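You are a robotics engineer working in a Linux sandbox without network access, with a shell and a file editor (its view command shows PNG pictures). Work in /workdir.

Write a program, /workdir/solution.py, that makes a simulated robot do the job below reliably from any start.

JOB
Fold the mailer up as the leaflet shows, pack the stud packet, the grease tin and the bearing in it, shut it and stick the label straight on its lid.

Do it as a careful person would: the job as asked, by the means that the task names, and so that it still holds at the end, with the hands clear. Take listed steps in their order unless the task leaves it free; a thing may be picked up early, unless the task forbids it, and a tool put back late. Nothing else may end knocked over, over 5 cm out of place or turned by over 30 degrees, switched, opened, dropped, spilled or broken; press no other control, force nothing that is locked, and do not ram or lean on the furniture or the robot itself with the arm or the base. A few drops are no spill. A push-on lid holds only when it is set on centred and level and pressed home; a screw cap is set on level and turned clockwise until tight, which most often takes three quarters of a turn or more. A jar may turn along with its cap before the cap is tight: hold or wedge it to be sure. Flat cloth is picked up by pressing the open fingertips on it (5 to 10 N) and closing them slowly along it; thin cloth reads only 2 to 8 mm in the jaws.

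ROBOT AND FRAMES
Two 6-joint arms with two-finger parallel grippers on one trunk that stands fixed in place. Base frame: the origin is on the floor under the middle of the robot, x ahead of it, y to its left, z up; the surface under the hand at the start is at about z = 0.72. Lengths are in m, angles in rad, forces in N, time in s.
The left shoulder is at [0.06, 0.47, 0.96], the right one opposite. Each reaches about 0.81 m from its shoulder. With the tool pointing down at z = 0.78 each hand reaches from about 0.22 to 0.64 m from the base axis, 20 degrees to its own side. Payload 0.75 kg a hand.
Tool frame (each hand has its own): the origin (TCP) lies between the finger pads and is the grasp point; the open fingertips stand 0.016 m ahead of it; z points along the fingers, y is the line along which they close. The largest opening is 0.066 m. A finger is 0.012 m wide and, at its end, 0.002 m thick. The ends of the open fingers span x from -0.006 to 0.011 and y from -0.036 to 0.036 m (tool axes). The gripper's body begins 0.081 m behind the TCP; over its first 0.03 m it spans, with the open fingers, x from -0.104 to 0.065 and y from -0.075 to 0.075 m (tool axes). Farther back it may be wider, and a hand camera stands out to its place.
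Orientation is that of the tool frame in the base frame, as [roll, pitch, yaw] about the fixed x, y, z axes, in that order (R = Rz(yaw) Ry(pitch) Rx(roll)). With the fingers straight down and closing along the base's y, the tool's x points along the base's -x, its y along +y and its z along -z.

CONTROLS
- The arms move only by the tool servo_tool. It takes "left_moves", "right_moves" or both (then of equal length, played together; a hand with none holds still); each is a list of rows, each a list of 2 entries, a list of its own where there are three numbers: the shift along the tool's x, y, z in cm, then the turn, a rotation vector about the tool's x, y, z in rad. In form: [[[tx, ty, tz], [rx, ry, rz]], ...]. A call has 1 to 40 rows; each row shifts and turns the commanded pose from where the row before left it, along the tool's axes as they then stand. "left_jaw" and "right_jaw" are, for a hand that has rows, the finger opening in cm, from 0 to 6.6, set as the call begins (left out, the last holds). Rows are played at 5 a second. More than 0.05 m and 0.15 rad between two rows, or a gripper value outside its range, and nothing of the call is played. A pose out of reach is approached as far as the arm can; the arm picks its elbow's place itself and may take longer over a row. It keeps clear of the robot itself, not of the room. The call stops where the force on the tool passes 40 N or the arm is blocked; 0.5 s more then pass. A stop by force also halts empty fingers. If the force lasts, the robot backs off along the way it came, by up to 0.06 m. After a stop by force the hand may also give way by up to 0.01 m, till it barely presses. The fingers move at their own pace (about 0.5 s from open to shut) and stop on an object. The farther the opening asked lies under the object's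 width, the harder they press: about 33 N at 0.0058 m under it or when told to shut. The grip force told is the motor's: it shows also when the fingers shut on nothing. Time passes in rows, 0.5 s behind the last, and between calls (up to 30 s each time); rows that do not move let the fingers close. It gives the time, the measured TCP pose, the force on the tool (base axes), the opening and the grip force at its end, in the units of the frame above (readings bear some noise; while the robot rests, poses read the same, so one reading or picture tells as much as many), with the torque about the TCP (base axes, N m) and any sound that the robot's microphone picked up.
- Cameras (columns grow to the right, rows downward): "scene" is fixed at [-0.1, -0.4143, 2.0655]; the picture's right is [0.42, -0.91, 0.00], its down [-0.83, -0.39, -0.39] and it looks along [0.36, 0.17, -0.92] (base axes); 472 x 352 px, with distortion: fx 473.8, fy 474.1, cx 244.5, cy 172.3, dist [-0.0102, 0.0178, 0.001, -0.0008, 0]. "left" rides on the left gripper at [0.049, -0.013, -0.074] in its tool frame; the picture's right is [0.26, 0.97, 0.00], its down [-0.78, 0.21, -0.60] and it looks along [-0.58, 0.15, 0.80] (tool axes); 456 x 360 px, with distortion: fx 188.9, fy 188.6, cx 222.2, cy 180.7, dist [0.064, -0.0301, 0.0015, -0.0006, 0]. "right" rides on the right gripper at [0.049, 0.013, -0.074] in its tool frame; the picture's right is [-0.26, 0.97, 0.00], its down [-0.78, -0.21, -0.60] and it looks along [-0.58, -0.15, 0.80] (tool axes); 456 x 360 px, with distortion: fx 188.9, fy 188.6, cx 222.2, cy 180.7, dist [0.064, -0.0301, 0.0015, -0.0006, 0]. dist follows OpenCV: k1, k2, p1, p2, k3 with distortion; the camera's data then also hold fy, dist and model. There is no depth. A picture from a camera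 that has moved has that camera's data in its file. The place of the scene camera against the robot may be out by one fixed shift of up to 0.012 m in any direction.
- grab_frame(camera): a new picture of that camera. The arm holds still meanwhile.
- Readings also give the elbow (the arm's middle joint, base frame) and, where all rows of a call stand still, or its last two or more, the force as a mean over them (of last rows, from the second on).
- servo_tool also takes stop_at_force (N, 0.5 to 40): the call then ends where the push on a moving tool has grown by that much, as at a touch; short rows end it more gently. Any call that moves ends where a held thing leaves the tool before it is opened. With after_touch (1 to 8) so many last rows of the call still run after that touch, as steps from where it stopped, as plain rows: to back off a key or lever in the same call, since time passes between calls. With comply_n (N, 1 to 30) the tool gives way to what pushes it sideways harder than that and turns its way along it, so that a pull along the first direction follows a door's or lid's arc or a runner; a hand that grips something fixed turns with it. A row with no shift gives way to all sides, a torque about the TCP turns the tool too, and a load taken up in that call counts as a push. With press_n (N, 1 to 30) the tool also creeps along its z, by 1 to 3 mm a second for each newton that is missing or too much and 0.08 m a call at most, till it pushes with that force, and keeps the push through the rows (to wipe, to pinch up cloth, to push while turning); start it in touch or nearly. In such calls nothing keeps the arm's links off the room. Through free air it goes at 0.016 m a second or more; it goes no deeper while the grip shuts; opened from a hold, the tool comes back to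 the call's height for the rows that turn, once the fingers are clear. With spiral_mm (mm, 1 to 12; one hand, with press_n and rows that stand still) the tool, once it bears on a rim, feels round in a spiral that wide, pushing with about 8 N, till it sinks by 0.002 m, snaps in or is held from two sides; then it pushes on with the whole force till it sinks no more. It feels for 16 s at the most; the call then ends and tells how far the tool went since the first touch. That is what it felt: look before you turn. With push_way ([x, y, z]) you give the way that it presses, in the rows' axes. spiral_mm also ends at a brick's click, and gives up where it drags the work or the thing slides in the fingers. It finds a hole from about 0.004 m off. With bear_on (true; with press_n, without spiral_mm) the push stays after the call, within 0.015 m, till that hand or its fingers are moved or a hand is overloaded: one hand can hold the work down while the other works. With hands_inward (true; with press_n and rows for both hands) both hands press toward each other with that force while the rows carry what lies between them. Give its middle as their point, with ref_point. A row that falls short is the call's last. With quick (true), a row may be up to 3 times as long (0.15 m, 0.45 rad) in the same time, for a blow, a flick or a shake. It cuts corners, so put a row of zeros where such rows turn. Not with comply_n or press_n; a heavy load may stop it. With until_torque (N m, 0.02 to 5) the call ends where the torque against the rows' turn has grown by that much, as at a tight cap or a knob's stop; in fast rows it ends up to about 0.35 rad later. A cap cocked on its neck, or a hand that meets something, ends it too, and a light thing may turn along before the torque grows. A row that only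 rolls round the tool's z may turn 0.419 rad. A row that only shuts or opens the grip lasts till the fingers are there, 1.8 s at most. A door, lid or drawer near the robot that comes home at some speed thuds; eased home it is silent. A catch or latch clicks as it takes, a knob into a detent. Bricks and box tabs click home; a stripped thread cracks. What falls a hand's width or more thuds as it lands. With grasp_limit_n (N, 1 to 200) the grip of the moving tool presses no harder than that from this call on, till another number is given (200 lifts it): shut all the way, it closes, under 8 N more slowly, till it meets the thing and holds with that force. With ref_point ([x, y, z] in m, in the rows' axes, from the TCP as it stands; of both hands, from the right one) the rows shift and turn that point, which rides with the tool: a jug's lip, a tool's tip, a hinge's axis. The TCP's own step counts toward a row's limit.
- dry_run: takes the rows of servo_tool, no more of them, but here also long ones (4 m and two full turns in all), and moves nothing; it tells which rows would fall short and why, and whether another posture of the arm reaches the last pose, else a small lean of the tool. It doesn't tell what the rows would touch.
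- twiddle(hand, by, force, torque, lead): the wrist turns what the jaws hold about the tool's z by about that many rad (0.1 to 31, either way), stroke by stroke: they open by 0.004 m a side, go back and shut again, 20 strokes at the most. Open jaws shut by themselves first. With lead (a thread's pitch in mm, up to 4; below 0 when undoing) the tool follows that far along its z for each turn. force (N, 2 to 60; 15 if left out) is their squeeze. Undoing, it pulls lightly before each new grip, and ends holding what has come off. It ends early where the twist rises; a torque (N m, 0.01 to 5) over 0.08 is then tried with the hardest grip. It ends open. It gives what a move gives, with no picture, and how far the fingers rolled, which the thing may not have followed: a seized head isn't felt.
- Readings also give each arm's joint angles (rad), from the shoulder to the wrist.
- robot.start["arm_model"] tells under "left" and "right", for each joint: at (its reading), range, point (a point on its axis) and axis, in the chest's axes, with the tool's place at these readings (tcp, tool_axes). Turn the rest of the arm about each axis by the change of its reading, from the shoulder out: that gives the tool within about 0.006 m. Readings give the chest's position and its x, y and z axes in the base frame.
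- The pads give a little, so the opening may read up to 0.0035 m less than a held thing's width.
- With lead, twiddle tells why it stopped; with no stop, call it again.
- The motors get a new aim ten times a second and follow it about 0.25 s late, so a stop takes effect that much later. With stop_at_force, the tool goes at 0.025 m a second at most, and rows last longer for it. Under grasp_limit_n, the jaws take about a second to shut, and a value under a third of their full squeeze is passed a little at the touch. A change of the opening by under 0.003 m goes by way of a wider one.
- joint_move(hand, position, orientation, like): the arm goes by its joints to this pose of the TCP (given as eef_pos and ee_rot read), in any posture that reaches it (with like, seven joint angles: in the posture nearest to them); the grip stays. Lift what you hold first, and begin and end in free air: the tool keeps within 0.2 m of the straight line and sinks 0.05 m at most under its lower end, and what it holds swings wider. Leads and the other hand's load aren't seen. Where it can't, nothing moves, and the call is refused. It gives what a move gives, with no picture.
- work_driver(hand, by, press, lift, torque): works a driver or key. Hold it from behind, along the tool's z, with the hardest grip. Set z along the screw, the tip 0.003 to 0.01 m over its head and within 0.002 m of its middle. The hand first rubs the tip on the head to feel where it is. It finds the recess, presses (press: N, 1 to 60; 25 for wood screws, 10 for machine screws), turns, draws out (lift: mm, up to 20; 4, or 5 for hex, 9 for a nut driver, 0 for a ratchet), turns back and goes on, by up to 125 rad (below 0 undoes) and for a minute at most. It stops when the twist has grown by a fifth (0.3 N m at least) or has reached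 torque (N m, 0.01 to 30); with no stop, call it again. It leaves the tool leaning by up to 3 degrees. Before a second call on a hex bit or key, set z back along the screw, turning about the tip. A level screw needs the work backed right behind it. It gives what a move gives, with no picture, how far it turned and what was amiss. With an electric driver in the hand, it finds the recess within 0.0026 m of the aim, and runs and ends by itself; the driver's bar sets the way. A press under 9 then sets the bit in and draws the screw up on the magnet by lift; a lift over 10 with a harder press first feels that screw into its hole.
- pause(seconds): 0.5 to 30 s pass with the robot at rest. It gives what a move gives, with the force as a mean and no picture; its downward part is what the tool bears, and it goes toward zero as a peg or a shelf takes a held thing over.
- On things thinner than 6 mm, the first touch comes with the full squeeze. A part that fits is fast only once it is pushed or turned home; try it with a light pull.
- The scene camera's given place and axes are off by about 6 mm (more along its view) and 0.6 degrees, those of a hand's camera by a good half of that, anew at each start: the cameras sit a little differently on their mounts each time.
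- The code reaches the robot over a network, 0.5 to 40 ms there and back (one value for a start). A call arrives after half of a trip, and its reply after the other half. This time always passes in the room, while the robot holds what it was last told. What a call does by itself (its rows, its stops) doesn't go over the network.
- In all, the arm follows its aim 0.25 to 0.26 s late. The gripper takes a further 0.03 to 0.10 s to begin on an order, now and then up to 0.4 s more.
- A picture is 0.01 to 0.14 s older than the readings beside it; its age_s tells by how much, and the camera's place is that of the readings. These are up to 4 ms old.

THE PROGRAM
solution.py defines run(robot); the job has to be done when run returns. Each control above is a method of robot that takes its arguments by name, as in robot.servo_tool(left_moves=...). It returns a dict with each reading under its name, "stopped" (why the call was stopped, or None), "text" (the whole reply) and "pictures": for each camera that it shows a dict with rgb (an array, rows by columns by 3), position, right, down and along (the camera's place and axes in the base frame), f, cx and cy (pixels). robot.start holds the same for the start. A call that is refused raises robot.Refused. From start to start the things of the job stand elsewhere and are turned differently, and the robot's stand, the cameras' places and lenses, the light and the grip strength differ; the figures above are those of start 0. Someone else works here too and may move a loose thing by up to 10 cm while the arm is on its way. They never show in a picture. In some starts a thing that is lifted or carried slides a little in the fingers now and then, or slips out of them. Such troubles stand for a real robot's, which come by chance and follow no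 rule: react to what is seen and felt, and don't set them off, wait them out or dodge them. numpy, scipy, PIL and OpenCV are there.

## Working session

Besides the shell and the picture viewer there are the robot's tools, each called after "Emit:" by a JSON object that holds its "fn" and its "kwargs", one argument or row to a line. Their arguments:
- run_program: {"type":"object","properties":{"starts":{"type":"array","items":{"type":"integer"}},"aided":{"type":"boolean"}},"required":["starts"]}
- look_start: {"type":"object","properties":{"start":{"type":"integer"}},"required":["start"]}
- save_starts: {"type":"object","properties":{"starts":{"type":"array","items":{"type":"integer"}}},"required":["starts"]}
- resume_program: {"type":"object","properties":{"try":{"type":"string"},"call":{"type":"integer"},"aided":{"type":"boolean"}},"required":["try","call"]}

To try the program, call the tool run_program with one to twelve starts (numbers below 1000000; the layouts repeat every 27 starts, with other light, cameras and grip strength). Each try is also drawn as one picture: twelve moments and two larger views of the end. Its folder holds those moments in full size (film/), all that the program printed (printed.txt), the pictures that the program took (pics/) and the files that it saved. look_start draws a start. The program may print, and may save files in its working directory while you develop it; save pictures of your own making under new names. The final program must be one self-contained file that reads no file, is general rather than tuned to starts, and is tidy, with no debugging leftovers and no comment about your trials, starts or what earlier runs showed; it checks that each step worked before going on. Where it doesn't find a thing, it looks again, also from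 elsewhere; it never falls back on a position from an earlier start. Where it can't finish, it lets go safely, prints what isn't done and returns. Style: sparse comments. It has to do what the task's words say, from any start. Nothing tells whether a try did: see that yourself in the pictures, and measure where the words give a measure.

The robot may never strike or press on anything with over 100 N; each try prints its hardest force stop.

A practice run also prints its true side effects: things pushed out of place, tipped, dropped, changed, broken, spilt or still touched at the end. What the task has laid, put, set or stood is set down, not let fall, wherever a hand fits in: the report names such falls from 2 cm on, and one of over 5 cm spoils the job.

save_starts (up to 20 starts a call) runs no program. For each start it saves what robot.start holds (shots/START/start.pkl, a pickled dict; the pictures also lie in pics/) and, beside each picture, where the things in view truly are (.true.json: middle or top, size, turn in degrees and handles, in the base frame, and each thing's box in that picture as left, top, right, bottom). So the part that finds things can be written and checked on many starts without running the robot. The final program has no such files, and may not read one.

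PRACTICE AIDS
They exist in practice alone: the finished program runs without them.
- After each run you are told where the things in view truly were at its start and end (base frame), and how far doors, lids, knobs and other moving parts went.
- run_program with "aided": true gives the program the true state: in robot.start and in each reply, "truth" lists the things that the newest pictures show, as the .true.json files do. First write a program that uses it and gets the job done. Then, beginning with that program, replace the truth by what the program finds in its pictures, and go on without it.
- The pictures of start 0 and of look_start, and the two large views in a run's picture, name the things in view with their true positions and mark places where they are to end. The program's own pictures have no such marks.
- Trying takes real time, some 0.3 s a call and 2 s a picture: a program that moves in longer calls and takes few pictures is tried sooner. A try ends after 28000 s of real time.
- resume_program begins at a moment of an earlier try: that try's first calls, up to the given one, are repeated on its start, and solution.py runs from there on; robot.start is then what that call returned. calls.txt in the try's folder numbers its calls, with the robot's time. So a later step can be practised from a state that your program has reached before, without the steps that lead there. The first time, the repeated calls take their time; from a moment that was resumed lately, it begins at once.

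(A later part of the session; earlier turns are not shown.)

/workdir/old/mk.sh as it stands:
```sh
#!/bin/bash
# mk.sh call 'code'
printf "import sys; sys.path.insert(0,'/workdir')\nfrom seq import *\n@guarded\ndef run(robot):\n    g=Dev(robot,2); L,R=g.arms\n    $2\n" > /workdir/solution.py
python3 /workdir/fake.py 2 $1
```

```bash
cd /workdir && ls && wc -l src/*.py dev1.py && cat outs.sh mk.sh && cat src/a_core.py
```

```text
__pycache__
blank0.py
cal007.pkl
calx.pkl
dev0.py
dev1.py
dry.py
ed.py
fake.py
last.sh
lay.py
lib0.py
lk.py
mk.sh
mkcal.py
mont.py
off.py
old
outs.sh
pics
runs
seq.py
shots
solution.py
src
start0
states
v
vis0.py
  315 src/a_core.py
  318 src/b_sight.py
  169 src/c_bench.py
  323 src/d_fold.py
  175 src/e_pack.py
   87 src/f_label.py
   32 src/g_job.py
   98 dev1.py
 1517 total
#!/bin/bash
# outs.sh [starts...]: out.txt of the newest run
n=${R:-$(ls /workdir/runs | tail -1 | cut -d_ -f1)}
for d in $([ -z "$1" ] && ls -dv /workdir/runs/${n}_* || for s in "$@"; do echo /workdir/runs/${n}_start$s; done); do echo "== $(basename $d)"; grep -E "${G:-.}" $d/out.txt | tail -${N:-99} | cut -c1-${W:-200}; done
#!/bin/bash
printf "import sys; sys.path.insert(0,'/workdir')\nfrom dev1 import *\n@guarded\ndef run(g):\n    $1\n" > /workdir/solution.py
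"""Fold the mailer, pack it, shut it and label it.

Lengths are in mm and z counts from the table top. A hand's pose is
(x, y, z, lean_x, lean_y, spin, push_x, push_y, push_z): where its fingertips are, how far the
fingers lean from straight down and are turned about the vertical, in degrees, and the force in N
with which they are to push. The mailer's axes are u along its length and v from front to back.
"""
from contextlib import suppress

import cv2
import numpy as np
from scipy.ndimage import gaussian_filter1d
from scipy.optimize import least_squares

TABLE = 720.0
STAND_X, STAND_Z, WALL_X = 177.0, 113.0, 650.0
TIP = np.array([2.5, 0.0, 16.0])
JOINTS = [0, 1, 3, 4, 5, 6]
FRICTION = np.array([5.0, 11.0, 7.5, 3.5, 3.0, 5.0]) / 1000
STIFFNESS = np.array([100, 250, 240, 50, 150, 40]) * 1000.0
DOWN = np.diag([-1.0, 1.0, -1.0])
U, V, Z = np.eye(3)
# Spread of an arm's errors: joint zeros, base shift and tilt, link lengths, camera shift and turn.
SPREAD = np.r_[[0.015] * 3, [0.05] * 3, [5.0] * 3, [0.006] * 2, [3.0] * 2, [4.0] * 3, [0.006] * 3]
# Boxes round one half of the shut hand, from its fingertips: three for the finger, then rail, camera, bracket and wrist.
HAND = np.array([[(-7, 0, -16), (9, 7, 0)], [(-10, 0, -40), (20, 17, -16)], [(-20, 0, -97), (30, 29, -40)], [(-24, 0, -120), (18, 75, -97)],
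                 [(0, 0, -110), (63, 23, -84)], [(-110, 0, -146), (0, 22, -94)], [(-30, 0, -240), (30, 35, -120)]], float)


class Failed(Exception):
    pass


def turn(vector):
    return cv2.Rodrigues(np.asarray(vector, float))[0]


def turn_of(rotation):
    skew = np.array([rotation[2, 1] - rotation[1, 2], rotation[0, 2] - rotation[2, 0], rotation[1, 0] - rotation[0, 1]])
    if np.trace(rotation) > 2.9999:
        return skew / 2
    return cv2.Rodrigues(np.ascontiguousarray(rotation))[0].ravel()


def frame(position=(0, 0, 0), rotation=np.eye(3)):
    result = np.eye(4)
    result[:3, :3], result[:3, 3] = rotation, position
    return result


def flat(x, y, yaw):
    return frame((x, y, 0), turn((0, 0, np.radians(yaw))))


def nudge(six):
    return frame(six[:3], turn(six[3:]))


def inverse(a):
    return frame(-a[:3, 3] @ a[:3, :3], a[:3, :3].T)


def carry(a, points):
    return np.asarray(points, float) @ a[:3, :3].T + a[:3, 3]


def heading(degrees):
    return np.array([np.cos(np.radians(degrees)), np.sin(np.radians(degrees))])


def bearing(vector):
    return np.degrees(np.arctan2(vector[1], vector[0]))


def wrap(degrees, period=360):
    return (degrees + period / 2) % period - period / 2


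def pose_frame(pose):
    lean_x, lean_y, spin = np.radians(pose[3:6])
    return frame(pose[:3], turn((lean_y, -lean_x, 0)) @ turn((0, 0, spin)) @ DOWN)


def full(pose):
    return np.r_[pose, np.zeros(9 - len(pose))]


def shifted(pose, *by):
    return full(pose) + full(by)


def raised(pose, by):
    return shifted(pose, 0, 0, by)


def backed(pose, by):
    return shifted(pose, *(-by * pose_frame(pose)[:3, 2]))


def poses(path):
    return [full(pose) for pose in ([path] if np.isscalar(path[0]) else path)]


def pushing(pose, *force):
    return np.r_[pose[:6], force]


def frame_pose(a, near):
    """The pose of a fingertip frame, with the spin that lies nearest to near."""
    lean = a[:2, 2] * np.arccos(np.clip(-a[2, 2], -1, 1)) / max(np.hypot(*a[:2, 2]), 1e-9)
    spin = bearing(-turn((-lean[1], lean[0], 0)) @ a[:3, 0])
    return np.r_[a[:3, 3], np.degrees(lean), near + wrap(spin - near), 0, 0, 0]


def swing(point, axis, degrees):
    rotation = turn(np.asarray(axis) * np.radians(degrees))
    return frame(point - rotation @ point, rotation)


def swung(pose, point, axis, degrees):
    return frame_pose(swing(point, axis, degrees) @ pose_frame(pose), pose[5])


def placed(place, pose):
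    """A pose given in the axes of a thing at place = (x, y, yaw), in the table's axes."""
    a, pose = flat(*place), full(pose)
    return np.r_[carry(a, pose[:3]), a[:2, :2] @ pose[3:5], pose[5] + place[2], a[:3, :3] @ pose[6:]]


def relative(place, pose):
    return placed((*inverse(flat(*place))[:2, 3], -place[2]), pose)


def clearance(pose, points, opening=66):
    local = carry(inverse(pose_frame(pose)), points)[:, None].repeat(len(HAND), 1)
    local[..., 1] = np.abs(local[..., 1])
    local[:, :3, 1] -= opening / 2
    return np.maximum(HAND[:, 0] - local, local - HAND[:, 1]).max(-1).min()


def mirrored(pose):
    return full(pose) * (-1, 1, 1, -1, 1, -1, -1, 1, 1) + full((0, 0, 0, 0, 0, 180))


def squared(axes):
    u, _, v = np.linalg.svd(np.array(axes).T)
    return u @ v


def camera_frame(picture):
    return frame(np.array(picture["position"]) * 1000 - (0, 0, TABLE), squared([picture[key] for key in ("right", "down", "along")]))


class Arm:
    """One arm's kinematics, its calibrated errors and what it was last told."""

    def __init__(self, name, start):
        model = start["arm_model"][name]
        chest = np.array(start["chest position"]) * 1000 - (0, 0, TABLE)
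        self.name = name
        self.side = -1 if name == "left" else 1
        self.zero = np.array(model["at"])[JOINTS]
        self.limits = np.array(model["range"])[JOINTS]
        self.points = np.array(model["point"])[JOINTS] * 1000 + chest
        axes = np.array(model["axis"])[JOINTS]
        self.axes = axes / np.linalg.norm(axes, axis=1)[:, None]
        self.home = frame(np.array(model["tcp"]) * 1000 + chest, squared(model["tool_axes"]))
        self.errors = np.zeros(len(SPREAD))
        self.read(start)
        self.restart()
        self.mount = inverse(self.reading) @ camera_frame(start["pictures"][name])

    def chain(self, q):
        a, points, axes = np.eye(4), [], []
        for point, axis, angle in zip(self.points, self.axes, q - self.zero):
            points.append(carry(a, point))
            axes.append(a[:3, :3] @ axis)
            rotation = turn(axis * angle)
            a = a @ frame(point - rotation @ point, rotation)
        return a @ self.home, np.array(points), np.array(axes)

    def tool(self, q, errors=None):
        """Where the tool truly is at these joint readings."""
        e = self.errors if errors is None else errors
        a, p, _ = self.chain(q + e[:6])
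        a[:3, 3] += (e[11] * (p[2] - p[1]) + e[12] * (p[4] - p[2])) / 300 - p[1]
        return frame(p[1] + e[6:9], turn((e[9], e[10], 0))) @ a

    def solve(self, goal, q, errors=None):
        q = q.copy()
        for _ in range(40):
            a = self.tool(q, errors)
            miss = np.r_[goal[:3, 3] - a[:3, 3], 300 * turn_of(goal[:3, :3] @ a[:3, :3].T)]
            if np.abs(miss).max() < 0.03:
                break
            _, points, axes = self.chain(q)
            jacobian = np.hstack([np.cross(axes, a[:3, 3] - points), 300 * axes])
            step = np.linalg.solve(jacobian @ jacobian.T + 20 * np.eye(6), jacobian @ miss)
            q = np.clip(q + step / max(1, np.abs(step).max() / 0.3), *self.limits.T)
        return q, np.abs(miss).max()

    def joints_for(self, pose, q):
        return self.solve(pose_frame(pose) @ frame(-TIP), q)

    def sag(self, q, push):
        """How far the joints yield to the arm's weight and to the hand's push."""
        a, p, axes = self.chain(q)
        wrist = np.cross(axes, p[4] - p)[:, 2]
        tool = np.cross(axes, a[:3, 3] - p)
        return (wrist * (0, 25, 34, 0, 0, 0) + tool[:, 2] * (0, 16, 6, 20, 0, 0)) * 1e-6 + tool @ push / STIFFNESS

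    def read(self, reply):
        roll, pitch, yaw = reply[self.name + "_ee_rot"]
        rotation = turn((0, 0, yaw)) @ turn((0, pitch, 0)) @ turn((roll, 0, 0))
        self.reading = frame(np.array(reply[self.name + "_eef_pos"]) * 1000 - (0, 0, TABLE), rotation)
        angles = np.array(reply[self.name + "_joint angles"])[JOINTS]
        self.q = self.solve(self.reading, angles, 0 * SPREAD)[0]
        self.force = np.array(reply[self.name + "_ft_force"])
        self.opening = reply[self.name + "_opening"] * 1000

    def restart(self):
        """Take the measured pose as the commanded one."""
        self.command = self.reading
        self.aim_q = self.q
        self.way = np.zeros(6)
        self.trim = np.zeros(6)
        self.aim = self.pose()

    def pose(self):
        return frame_pose(self.tool(self.q) @ frame(TIP), np.degrees(self.side * (self.q[0] - self.q[5])))

    def step_to(self, pose, q):
        """The step of the command that brings the soft joints to q, leading them by their sag and friction."""
        self.trim *= np.exp(-np.abs(q - self.aim_q) / 0.2)
        self.way = np.clip(self.way + (q - self.aim_q) / 0.001, -1, 1)
        self.aim, self.aim_q = pose, q
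        before = self.command
        self.command = self.chain(q + self.sag(q, pose[6:]) + FRICTION * self.way + self.trim)[0]
        return inverse(before) @ self.command


class Hands:
    """Moves both arms along paths of poses."""

    def __init__(self, robot):
        self.robot = robot
        self.left, self.right = self.arms = [Arm(name, robot.start) for name in ("left", "right")]
        self.reply = robot.start
        self.clicks = 0

    def call(self, control, **arguments):
        self.reply = getattr(self.robot, control)(**arguments)
        self.clicks += "click" in str(self.reply.get("heard"))
        for arm in self.arms:
            arm.read(self.reply)
        return self.reply

    def plan(self, paths, pace):
        """Poses and joints row by row, in step for all the arms given."""
        plans = {arm: [(arm.aim, arm.aim_q)] for arm in paths}
        for leg in range(max(map(len, paths.values()))):
            ends = {arm: (plans[arm][-1][0], path[min(leg, len(path) - 1)]) for arm, path in paths.items()}
            count = max(max(np.linalg.norm((b - a)[:3]) / pace, np.linalg.norm((b - a)[3:6]) / 6.5, 1) for a, b in ends.values())
            for arm, (a, b) in ends.items():
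                for pose in np.linspace(a, b, int(np.ceil(count)) + 1)[1:]:
                    q, miss = arm.joints_for(pose, plans[arm][-1][1])
                    if miss > 2 or q[4] < 0.15:
                        raise Failed(f"the {arm.name} hand can't reach {np.round(pose[:6])}")
                    plans[arm].append((pose, q))
        return {arm: rows[1:] for arm, rows in plans.items()}

    def move(self, paths, pace=30, jaws=None, **options):
        """Follow the paths at pace mm a row. Tells whether a stop that was asked for ended it."""
        jaws = jaws or {}
        plans = self.plan({arm: poses(paths.get(arm, arm.aim)) for arm in [*paths, *jaws]}, pace)
        options.update({arm.name + "_jaw": opening / 10 for arm, opening in jaws.items()})
        rows = {arm: [] for arm in plans}
        for targets in zip(*plans.values()):
            travel = max(np.abs(q - arm.aim_q).max() for arm, (_, q) in zip(plans, targets))
            steps = [arm.step_to(*target) for arm, target in zip(plans, targets)]
            steps = [(step[:3, 3] / 10, turn_of(step[:3, :3])) for step in steps]
            parts = 1 + int(max(max(np.linalg.norm(t) / 4.9, np.linalg.norm(r) / 0.148, travel / 0.17) for t, r in steps))
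            for arm, (t, r) in zip(plans, steps):
                rows[arm] += [[(t @ turn(r * k / parts) / parts).tolist(), (r / parts).tolist()] for k in range(parts)]
        for first in range(0, max(map(len, rows.values())), 40):
            reply = self.call("servo_tool", **options, **{arm.name + "_moves": rows[arm][first:first + 40] for arm in rows})
            if reply["stopped"] or "short" in reply["text"]:
                for arm in plans:
                    arm.restart()
                if reply["stopped"] and "stop_at_force" in options:
                    return True
                raise Failed(reply["stopped"] or "a hand fell short of its aim")
        return False

    def settle(self, arm, within=0.8, tries=3):
        """Trim the command until the fingertips are at their aim."""
        for _ in range(tries):
            if np.linalg.norm((arm.pose() - arm.aim)[:3]) < within:
                break
            miss = arm.aim_q - arm.q
            wrong = np.abs(miss) > (0.001, 0.001, 0.0015, 0.003, 0.003, 0.01)
            arm.trim += miss * (wrong & (miss * arm.way > 0))
            arm.way = np.where(wrong, np.sign(miss), arm.way)
            self.move({arm: arm.aim})

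    def anchor(self, arm, pose):
        """Go to a pose by an absolute order, so that the commanded pose is known."""
        q = self.plan({arm: [full(pose)]}, 60)[arm][-1][1]
        goal = arm.chain(q)[0]
        angles = [np.arctan2(goal[2, 1], goal[2, 2]), -np.arcsin(goal[2, 0]), np.arctan2(goal[1, 0], goal[0, 0])]
        self.call("joint_move", hand=arm.name, position=((goal[:3, 3] + (0, 0, TABLE)) / 1000).tolist(),
                  orientation=[float(a) for a in angles], like=np.insert(q, 2, 0).tolist())
        arm.restart()
        if not self.reply["stopped"]:
            arm.command, arm.aim, arm.aim_q = goal, full(pose), q
```

```bash
cd /workdir && cat src/b_sight.py
```

```text
from a_core import *


def unit(vectors):
    return vectors / (np.linalg.norm(vectors, axis=-1, keepdims=True) + 1e-9)


def grid(xs, ys, z=0):
    x, y = np.meshgrid(xs, ys, indexing="ij")
    return np.dstack([x, y, np.full(x.shape, z)]).astype(float)


class Shot:
    """A picture, scaled so that the table reads (1, 1, 1), with the joint readings it was taken at."""

    def __init__(self, picture, arm=None):
        self.rgb = picture["rgb"].astype(np.float32)
        self.focal = np.array([picture["f"], picture.get("fy", picture["f"])])
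        self.centre = np.array([picture["cx"], picture["cy"]])
        self.dist = np.array(picture.get("dist", np.zeros(5)), float)
        self.arm = arm
        self.given = camera_frame(picture)
        if arm:
            self.q = arm.solve(self.given @ inverse(arm.mount), arm.q, 0 * SPREAD)[0]
        table = self.rgb[self.cover([grid(np.linspace(200, 630, 9), np.linspace(-550, 450, 19))]) > 0]
        table = table[table[:, 0] > 1.04 * table[:, 2]]
        self.rgb /= np.median(table[table[:, 0] > 0.65 * np.percentile(table[:, 0], 95)], 0) if len(table) > 500 else (160, 150, 125)
        card, other = card_or_other(self.rgb)[1:]
        self.card = card.astype(np.float32) - other

    def camera(self, errors=None):
        if not self.arm:
            return self.given
        errors = self.arm.errors if errors is None else errors
        return self.arm.tool(self.q, errors) @ nudge(errors[13:]) @ self.arm.mount

    def project(self, points, camera=None):
        x, y, z = np.moveaxis(carry(inverse(self.camera() if camera is None else camera), points), -1, 0)
        x, y = x / np.maximum(z, 1), y / np.maximum(z, 1)
        k1, k2, p1, p2, k3 = self.dist
        r = np.minimum(x * x + y * y, 2.7)
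        k = 1 + r * (k1 + r * (k2 + r * k3)) + 2 * np.clip(p1 * y + p2 * x, -0.1, 0.1)
        return np.stack([x * k + p2 * r, y * k + p1 * r], -1) * self.focal + self.centre

    def cover(self, bodies, camera=None):
        """The pixels that these convex bodies cover."""
        camera = self.camera() if camera is None else camera
        mask = np.zeros(self.rgb.shape[:2], np.float32)
        for body in bodies:
            pixels = self.project(body.reshape(-1, 3), camera)
            cv2.fillConvexPoly(mask, cv2.convexHull(np.int32(8 * pixels)), 1, shift=3)
        return mask

    def edges(self, pixels, normals, width, classify):
        """Search along each normal for the edge that classify(colours) = (level, inside, outside) describes."""
        steps = np.arange(-width - 5, width + 5.1, 0.5)
        level, inside, outside = classify(sample(self.rgb, pixels[:, None] + normals[:, None] * steps[:, None]))
        slope = gaussian_filter1d(level, 1.5, axis=1, order=1)
        fits = (np.roll(inside, 5, 1) | np.roll(inside, 10, 1)) & np.roll(outside, -5, 1) & (np.abs(steps) <= width)
        rows, best = np.arange(len(pixels)), np.argmax(slope * fits, 1).clip(1)
        before, peak, after = (slope[rows, best + k] for k in (-1, 0, 1))
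        found = fits[rows, best] & (peak > 0.015) & (peak >= before) & (peak >= after)
        offset = steps[best] + found * (before - after) / 4 / np.minimum(before - 2 * peak + after, -1e-9)
        return found, pixels + normals * offset[:, None]


def sample(image, pixels):
    rows = np.float32(pixels.reshape(len(pixels), -1, 2).clip(-9, 9999))
    return cv2.remap(image, rows, None, cv2.INTER_LINEAR).reshape(pixels.shape[:-1] + image.shape[2:])


def card_or_other(colours):
    red, blue = colours[..., 0], colours[..., 2]
    return red, blue > 1.9 * red + 0.05, (blue < 1.5 * red) & (red > 0.5)


def outline_points(corners, step):
    """Points along an outline and the way that it runs at each."""
    points, ways = [], []
    for a, b in zip(corners, np.roll(corners, -1, 0)):
        length = np.linalg.norm(b - a)
        count = int(length / step)
        points += [a + (b - a) * (k + 0.5) / count for k in range(count)]
        ways += [(b - a) / length] * count
    return np.array(points), np.array(ways)


class Panel:
    """A convex piece of the blank; its first two corners lie on its hinge."""

    def __init__(self, parent, corners, flip=(1, 1)):
        self.parent = parent
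        self.corners = np.c_[np.array(corners) * flip, np.full(len(corners), 1.5)]
        self.axis = unit(self.corners[1] - self.corners[0]) * np.prod(flip)
        self.body = np.r_[self.corners - 1.5 * Z, self.corners + 1.5 * Z]
        self.points, self.ways = outline_points(self.corners, 5)


def blank():
    def strip(near, far, half, far_half):
        return [(near, half), (near, -half), (far, -far_half), (far, far_half)]

    ear = [(85, 110), (85, 55), (131, 55), (131, 94), (107.4, 107.5)]
    wing = [(77, 204), (77, 114), (90, 116.8), (102.8, 125), (116.5, 139.2), (128, 156), (128, 185.6)]
    tuck = [(71.6, 212.7), (71.5, 247.4), (65.7, 259), (53.3, 265)]
    panels = {
        "base": Panel(None, strip(-88.2, 88.2, 51.5, 51.5)),
        "front": Panel("base", [(-85, 51.5), (85, 51.5), (85, 111.5), (-85, 111.5)], (1, -1)),
        "back": Panel("base", [(-85, 51.5), (85, 51.5), (85, 112.4), (-85, 112.4)]),
        "lid": Panel("back", [(-77, 112.4), (77, 112.4), (77, 212.7), (-77, 212.7)]),
        "tuck": Panel("lid", [(-71.6, 212.7)] + tuck + [(-u, v) for u, v in tuck[:0:-1]]),
    }
    for side in (1, -1):
        panels["front ear", side] = Panel("front", ear, (side, -1))
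        panels["back ear", side] = Panel("back", ear, (side, 1))
        panels["wing", side] = Panel("lid", wing, (side, 1))
        panels["outer", side] = Panel("base", strip(88.2, 149.3, 52.3, 52.3), (side, 1))
        panels["top", side] = Panel(("outer", side), strip(149.3, 156.1, 48.4, 48.1), (side, 1))
        panels["inner", side] = Panel(("top", side), strip(156.1, 215, 48.1, 45), (side, 1))
    return panels


PANELS = blank()


class Mailer:
    """Where the mailer lies and how far each hinge is folded."""

    def __init__(self, place):
        self.place = np.array(place, float)
        self.folds = dict.fromkeys(PANELS, 0.0)

    def frames(self, place=None, folds=()):
        folds = {**self.folds, **dict(folds)}
        frames = {None: flat(*(self.place if place is None else place))}
        for name, panel in PANELS.items():
            frames[name] = frames[panel.parent] @ swing(panel.corners[0], panel.axis, folds[name])
        return np.array([frames[name] for name in PANELS])

    def bodies(self, folds=()):
        return [carry(a, panel.body) for a, panel in zip(self.frames(folds=folds), PANELS.values())]

    def hunt(self, shots, span, angle, step=8):
        """Try places all round and take the one at which the most card is seen."""
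        inner = [carry(a, panel.points[::5] * 0.85 + panel.corners.mean(0) * 0.15) for a, panel in zip(self.frames((0, 0, 0)), PANELS.values())]
        shifts = grid(*[np.arange(-span, span + 1, step)] * 2).reshape(-1, 1, 3)
        best = -np.inf
        x, y, middle = self.place
        for yaw in middle + np.arange(-angle, angle + 1, step / 2):
            points = carry(flat(x, y, yaw), np.vstack(inner)) + shifts
            scores = sum(sample(shot.card, shot.project(points)).sum(1) for shot in shots) - np.abs(shifts).sum((1, 2)) / 100
            if scores.max() > best:
                best, self.place = scores.max(), shifts[scores.argmax(), 0] + (x, y, yaw)

    def gauge(self, shots, name):
        """Take the angle of a hinge that suits the card in the pictures best."""
        def score(angle):
            bodies = self.bodies({name: angle})
            return sum((shot.card * shot.cover(bodies)).sum() for shot in shots) - abs(angle - self.folds[name])
        self.folds[name] = max(np.arange(-5.0, 126, 5), key=score)

    def outline(self, shot, camera, width):
        """The silhouette as (panel, point, pixel at which it is seen, normal), and how much of it was missed."""
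        mask, parts = shot.cover(self.bodies(), camera), []
        for index, (a, panel) in enumerate(zip(self.frames(), PANELS.values())):
            eye = inverse(a) @ camera
            pixels = shot.project(panel.points, eye)
            normals = unit(shot.project(panel.points + panel.ways, eye) - pixels)[:, ::-1] * (1, -1)
            normals *= np.sign(((pixels - shot.project(panel.points * 0.9 + panel.corners.mean(0) * 0.1, eye)) * normals).sum(1))[:, None]
            points = panel.points + 1.5 * Z * np.sign(((shot.project(panel.points + Z, eye) - pixels) * normals).sum(1))[:, None]
            parts.append((np.full(len(points), index), points, shot.project(points, eye), normals))
        panels, points, pixels, normals = map(np.concatenate, zip(*parts))
        free = (sample(mask, pixels + 2.5 * normals) + sample(mask, pixels + 5 * normals)) == 0
        found, seen = shot.edges(pixels, normals, width, card_or_other)
        missed = free & ~found & (sample(shot.card, pixels + 5 * normals) * sample(shot.card, pixels - 5 * normals) > 0.5)
        return [part[free & found] for part in (panels, points, seen, normals)], missed.sum()

    def fit(self, shots, spreads):
        """Refine the place and the hinges named. Tells the share of the silhouette that agrees."""
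        names = list(spreads)
        guess = state = np.r_[self.place, [self.folds[name] for name in names]]
        spread = np.r_[20, 20, 10, list(spreads.values())]
        cameras = [shot.camera() for shot in shots]

        def misfit(state):
            frames = self.frames(state[:3], zip(names, state[3:]))
            return np.concatenate([offsets(shot, camera, frames, seen) for shot, camera, (seen, _) in zip(shots, cameras, outlines)])

        for width in (14, 9, 5, 3):
            outlines = [self.outline(shot, camera, width) for shot, camera in zip(shots, cameras)]
            state = least_squares(lambda s: np.r_[softened(misfit(s), width / 4), 3 * (s - guess) / spread], state, max_nfev=8).x
            self.place = state[:3]
            self.folds.update(zip(names, state[3:]))
        misses = np.abs(misfit(state))
        return np.sum(misses < 2) / (len(misses) + sum(missed for _, missed in outlines) + 10)

    def sighting(self, shot, widths):
        """Where the camera stood against the mailer and a weight for it, or None where the outline doesn't fit."""
        first, frames, change = shot.camera(), self.frames(), np.zeros(6)
        spread = np.repeat([30, 0.1], 3)
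        for width in widths:
            seen, missed = self.outline(shot, first @ nudge(change), width)
            fit = least_squares(lambda c: np.r_[softened(offsets(shot, first @ nudge(c), frames, seen), max(0.4, width / 6)), c / spread], change, x_scale=spread, max_nfev=15)
            change = fit.x
        camera = first @ nudge(change)
        good = np.sum(np.abs(offsets(shot, camera, frames, seen)) < 1)
        if good < max(60, 0.75 * (len(seen[0]) + missed)):
            return None
        doubt = np.linalg.inv(fit.jac.T @ fit.jac) + np.diag(np.repeat([0.3, 0.001], 3) ** 2)
        return inverse(flat(*self.place)) @ camera, np.linalg.cholesky(np.linalg.inv(doubt)).T


def offsets(shot, camera, frames, outline):
    panels, points, seen, normals = outline
    world = np.einsum("nij,nj->ni", frames[panels, :3, :3], points) + frames[panels, :3, 3]
    return ((shot.project(world, camera) - seen) * normals).sum(1)


def softened(misses, scale):
    return np.sign(misses) * scale * np.sqrt(np.log1p((misses / scale) ** 2))


def green(colours):
    return colours[..., 1] > 1.25 * colours[..., 0] + 0.03 + 3 * np.maximum(colours[..., 2] - colours[..., 1], 0)


def orange(colours):
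    return colours[..., 0] > 1.6 * colours[..., 2] + 0.08


def white(colours):
    red, blue = colours[..., 0], colours[..., 2]
    return cv2.morphologyEx(np.uint8((blue > 1.08 * red) & (blue < 1.5 * red) & (blue > 0.62)), cv2.MORPH_CLOSE, np.ones((5, 5)))


def slate(colours):
    red, blue = colours[..., 0], colours[..., 2]
    return (blue > 1.2 * red) & (blue < 2.2 * red) & (red < 0.62 * cv2.dilate(red, np.ones((45, 45))))


def grooves(colours):
    return cv2.morphologyEx(np.log(colours.sum(-1) + 0.2), cv2.MORPH_BLACKHAT, np.ones((5, 5))) > 0.13


def patch(u, v, half_u, half_v):
    return (np.abs(u) < half_u) & (np.abs(v) < half_v)


def ring(u, v, inner, outer):
    return (np.hypot(u, v) >= inner) & (np.hypot(u, v) < outer)


# How each thing looks from above: a feature, where it shows and where it doesn't.
LOOKS = {
    "grease tin": lambda u, v: [(green, ring(u, v, 0, 22.5), ring(u, v, 23, 29))],
    "bearing": lambda u, v: [(grooves, ring(u, v, 11, 14), ring(u, v, 15.5, 19))],
    "stud packet": lambda u, v: [(orange, patch(u, v - 13.5, 35, 4.5), patch(u, v - 13.5, 42, 11)), (white, patch(u, v + 4, 32, 10), patch(u, v - 30, 32, 8))],
    "label": lambda u, v: [(white, patch(u, v, 25, 37.5), patch(u, v + 34, 34, 12)), (slate, patch(u, v - 35, 50, 43), patch(u, v - 12, 25, 25))],
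    "peeled label": lambda u, v: [(white, patch(u, v, 25, 37.5), patch(u, v, 36, 52))],
}
YAWS = {"stud packet": range(0, 360, 4), "label": range(-270, 90, 6), "peeled label": range(-30, 31, 3)}


def spot(shot, name, xs, ys, plane):
    """How well the thing shows within these bounds on a plane, from 0 to 1, and its (x, y, yaw)."""
    step, rim = 1.5, 64
    points = grid(*[np.arange(low - rim * step, high + rim * step, step) for low, high in (xs, ys)])
    colours = sample(shot.rgb, shot.project(carry(plane, points)))
    around = grid(*[step * np.arange(-rim, rim + 1)] * 2)
    features = {feature: np.float32(feature(colours)) for feature, *_ in LOOKS[name](0, 0)}
    best = -1, None
    for yaw in YAWS.get(name, [0]):
        scores = 1
        for feature, shows, hides in LOOKS[name](around[..., :2] @ heading(yaw), around[..., :2] @ heading(yaw + 90)):
            shows, hides = (shows & ~hides, hides) if shows.sum() > hides.sum() and not (hides & ~shows).any() else (shows, hides & ~shows)
            match = cv2.filter2D(features[feature], -1, np.float32(shows / shows.sum() - hides / hides.sum()))
            scores = scores * match[rim:-rim, rim:-rim].clip(0) ** (1 / len(features))
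        if scores.max() > best[0]:
            best = scores.max(), np.r_[points[rim:-rim, rim:-rim].reshape(-1, 3)[scores.argmax(), :2], yaw]
    return best


def fit_label(shot, place, plane):
    """The label's place and height over a plane by its outline, and the share of that outline which was seen."""
    camera = inverse(plane) @ shot.camera()
    points, ways = outline_points(np.array([(-25, -37.5, 0), (25, -37.5, 0), (25, 37.5, 0), (-25, 37.5, 0)]), 2.5)

    def pixels(state, points):
        return shot.project(carry(flat(*state[:3]), points) + state[3] * Z, camera)

    def classify(colours):
        blue = colours[..., 2]
        return -blue - colours[..., 0] / 2, (blue > 0.6) & (blue > 1.05 * colours[..., 0]), blue > 0.25

    state = guess = np.r_[place, 0]
    for width in (10, 6, 3, 2):
        at = pixels(state, points)
        normals = unit(pixels(state, points + ways) - at)[:, ::-1] * (-1, 1)
        found, seen = shot.edges(at, normals, width, classify)
        fit = least_squares(lambda s: np.r_[((pixels(s, points) - seen) * normals)[found].sum(1), (s - guess) / 20], state, loss="cauchy", f_scale=width / 6)
        state = fit.x
    return state[:3], state[3], np.sum(np.abs(fit.fun[:-4]) < 0.7) / len(points)


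def stand_edge(shots):
    """The x at which the front edge of the robot's own stand is seen."""
    def classify(colours):
        red, blue = colours[..., 0], colours[..., 2]
        return -np.log(red + blue + 0.1), (blue > 1.1 * red) & (blue < 1.7 * red), blue < 0.5

    points, xs = grid([STAND_X], np.arange(-330, 331, 10), STAND_Z)[0], [STAND_X]
    for shot in shots:
        if 40 < shot.camera()[0, 3] - STAND_X < 2.2 * (shot.camera()[2, 3] - STAND_Z):
            at = shot.project(points)
            normals = unit(shot.project(points + V) - at)[:, ::-1] * (-1, 1)
            found, seen = shot.edges(at, normals, 16, classify)
            xs += list(STAND_X + ((seen - at) * normals).sum(1)[found] / ((shot.project(points + U) - at) * normals).sum(1)[found])
    return np.median(xs)
```

```bash
cd /workdir && cat src/c_bench.py
```

```text
from b_sight import *

VIEWS = [(220, 20, 140, -50, 20, 70), (70, -50, 190, -30, -20, 80), (120, -20, 60, -40, -30, 110), (130, -50, 120, -40, 0, 220),
         (160, 20, 80, -50, -30, 210), (210, 0, 80, 0, 30, 210), (140, 120, 130, 0, 10, 260), (180, 100, 170, 20, 20, 190)]
WATCH, FROM_FRONT, FROM_LOW = (190, 0, 150, -20, 0, 180), (120, -70, 170, -14, 12, 140), (180, 0, 100, -68, 0, 180)
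HEIGHTS = {"label": 75}
STAND = np.vstack([grid([x], np.arange(-700, 701, 10), z)[0] for x, z in [(STAND_X - 15 * k, STAND_Z) for k in range(6)] + [(STAND_X, z) for z in (53, 73, 93)]])


class Bench(Hands):
    """The hands with their cameras, and what is known of the things on the table."""

    def __init__(self, robot):
        super().__init__(robot)
        self.mailer = Mailer((330, -100, -90))
        self.station = np.array([384.0, 50, -90])
        self.places, self.sightings, self.things = [], [], {}

    def shoot(self, *arms):
        self.move({arm: [arm.aim] * 2 for arm in arms})
        return [Shot(self.robot.grab_frame(camera=arm.name)["pictures"][arm.name], arm) for arm in arms]

    def work(self, paths, pace=30, jaws=None, place=None, **options):
        """Follow paths in the mailer's axes. They are written for the right hand; the left takes their mirror image."""
        place = self.mailer.place if place is None else place
        self.move({arm: [placed(place, p if arm is self.right else mirrored(p)) for p in poses(path)] for arm, path in paths.items()}, pace, jaws, **options)

    def go(self, arm, path, pace=30, jaw=None, **options):
        self.work({arm: path}, pace, None if jaw is None else {arm: jaw}, **options)

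    def both(self, path, pace=30, jaw=None, **options):
        self.work(dict.fromkeys(self.arms, path), pace, None if jaw is None else dict.fromkeys(self.arms, jaw), **options)

    def grip(self, arm, opening, limit=200):
        self.move({}, jaws={arm: opening}, grasp_limit_n=limit)

    def wait(self, seconds):
        self.call("pause", seconds=seconds)

    def adjust(self, sightings):
        """Fit the arms' errors and the blank's places to the sightings."""
        count = len(SPREAD)

        def unpack(state):
            return dict(zip(self.arms, state[:2 * count].reshape(2, -1) * SPREAD)), state[2 * count:].reshape(-1, 3)

        def misfit(state):
            errors, places = unpack(state)
            misses = []
            for shot, series, camera, weight in sightings:
                a = inverse(flat(*places[series]) @ camera) @ shot.camera(errors[shot.arm])
                misses.append(weight @ np.r_[a[:3, 3], turn_of(a[:3, :3])])
            return np.r_[np.ravel(misses), state[:2 * count]]

        state = np.r_[self.left.errors / SPREAD, self.right.errors / SPREAD, np.ravel(self.places)]
        for scale in (30, 3):
            state = least_squares(misfit, state, loss="soft_l1", f_scale=scale, x_scale="jac", max_nfev=15).x
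        errors, places = unpack(state)
        self.places, self.mailer.place = list(places), places[-1]
        for arm in self.arms:
            arm.errors = errors[arm]
        return misfit(state)

    def align(self, shift):
        for arm in self.arms:
            arm.errors[6] += shift
        self.mailer.place = self.mailer.place + (shift, 0, 0)

    def calibrate(self, place, lift):
        """Picture the flat blank from many sides to learn where the hands truly are."""
        known = [arm.errors for arm in self.arms]
        for _ in range(3):
            shots = []
            for view in VIEWS:
                self.both(raised(view, lift), place=place)
                shots += self.shoot(*self.arms)
            self.mailer.hunt(shots[::3], 208, 180, 16)
            self.mailer.hunt(shots, 16, 8)
            series, rough = len(self.places), []
            self.places.append(self.mailer.place)
            for shot in shots:
                alone = Mailer(self.mailer.place)
                alone.hunt([shot], 54, 12, 6)
                rough.append((shot, alone.sighting(shot, (16, 10, 6, 3))))
            self.adjust(self.sightings + [(shot, series, *seen) for shot, seen in rough if seen])
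            fine = [(shot, series, *seen) for shot in shots if (seen := self.mailer.sighting(shot, (5, 3, 3)))]
            if all(sum(shot.arm is arm for shot, *_ in fine) >= 5 for arm in self.arms):
                self.sightings += fine
                self.adjust(self.sightings)
                self.align(STAND_X - stand_edge(shots))
                return
            self.left.errors, self.right.errors = known
        raise Failed("the flat mailer wasn't seen well enough")

    def begin(self):
        for arm in self.arms:
            self.anchor(arm, shifted(arm.aim, 0, 0, max(10, 240 - arm.aim[2])))
        self.both((220, 0, 260, 0, 0, 90), jaw=66, place=(320, -90, -90))
        self.calibrate((320, -90, -90), 60)

    def look(self, *hinges, arms=None, views=()):
        """Find the mailer again, with the angles of its hinges; those named may be far from what was expected."""
        arms, mailer = arms or self.arms, self.mailer
        for span, lift in ((16, 0), (120, 0), (120, 70)):
            x, y, yaw = mailer.place
            place, shots = (np.clip(x, 280, 400), np.clip(y, -200, 200), yaw if abs(yaw + 90) < 15 else -90), []
            for view in (*views, WATCH):
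                self.work(dict.fromkeys(arms, raised(view, lift)), jaws=dict.fromkeys(arms, 66), place=place)
                shots += self.shoot(*arms)
            mailer.hunt(shots, span, span / 4)
            for hinge in hinges:
                mailer.gauge(shots, hinge)
            if mailer.fit(shots, {name: 10 for name, angle in mailer.folds.items() if angle or name in hinges}) > 0.6:
                return shots
        raise Failed("the mailer wasn't found")

    def notice(self, shot, name, xs, ys):
        score, place = spot(shot, name, xs, ys, frame(HEIGHTS.get(name, 17) * Z))
        if score > 0.7:
            self.things[name] = place
        return score > 0.7

    def notice_again(self, shot, name):
        return self.notice(shot, name, *(self.things[name][:2, None] + (-120, 120)))

    def survey(self, names, views, ys):
        """Look down from one place after another until all these things have been seen."""
        for x, y, z in views:
            arm = self.left if y > 0 else self.right
            self.travel(arm, (x, y, z, 0, 0, 0))
            shot, = self.shoot(arm)
            names = [name for name in names if not self.notice(shot, name, (STAND_X, WALL_X), np.clip((y - 250, y + 250), *ys))]
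            if not names:
                return
        raise Failed(f"the {names[0]} wasn't found")

    def route(self, arm, pose):
        """A path to the pose that passes over all that stands on the table."""
        top = max(np.vstack(self.mailer.bodies())[:, 2].max() + 20, 110)
        return [backed(p, max(top - p[2], 0) / max(-pose_frame(p)[2, 2], 0.8)) for p in (arm.aim, pose)] + [full(pose)]

    def travel(self, arm, pose, jaw=66):
        other, = set(self.arms) - {arm}
        if other.side * other.aim[1] > -180 and arm.side * (pose[1] - other.aim[1]) > -300:
            self.move({other: self.route(other, (330, -300 * other.side, 200, 0, 0, 0))})
        self.move({arm: self.route(arm, pose)}, jaws={arm: jaw})

    def recover(self):
        """Let go and draw both hands back into free air."""
        for arm in self.arms:
            with suppress(Failed):
                self.grip(arm, min(arm.opening + 14, 66))
        for arm in self.arms:
            for way in (backed, raised):
                with suppress(Failed):
                    self.move({arm: way(arm.aim, np.clip(240 - arm.aim[2], 0, 50))}, 12)
            with suppress(Failed):
                self.anchor(arm, raised(arm.aim, 10))

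    def achieve(self, what, step, done, tries=3):
        """Repeat a step until done() sees that it has worked."""
        for _ in range(tries):
            try:
                step()
            except Failed:
                self.recover()
            if done():
                return
        raise Failed(what)
```

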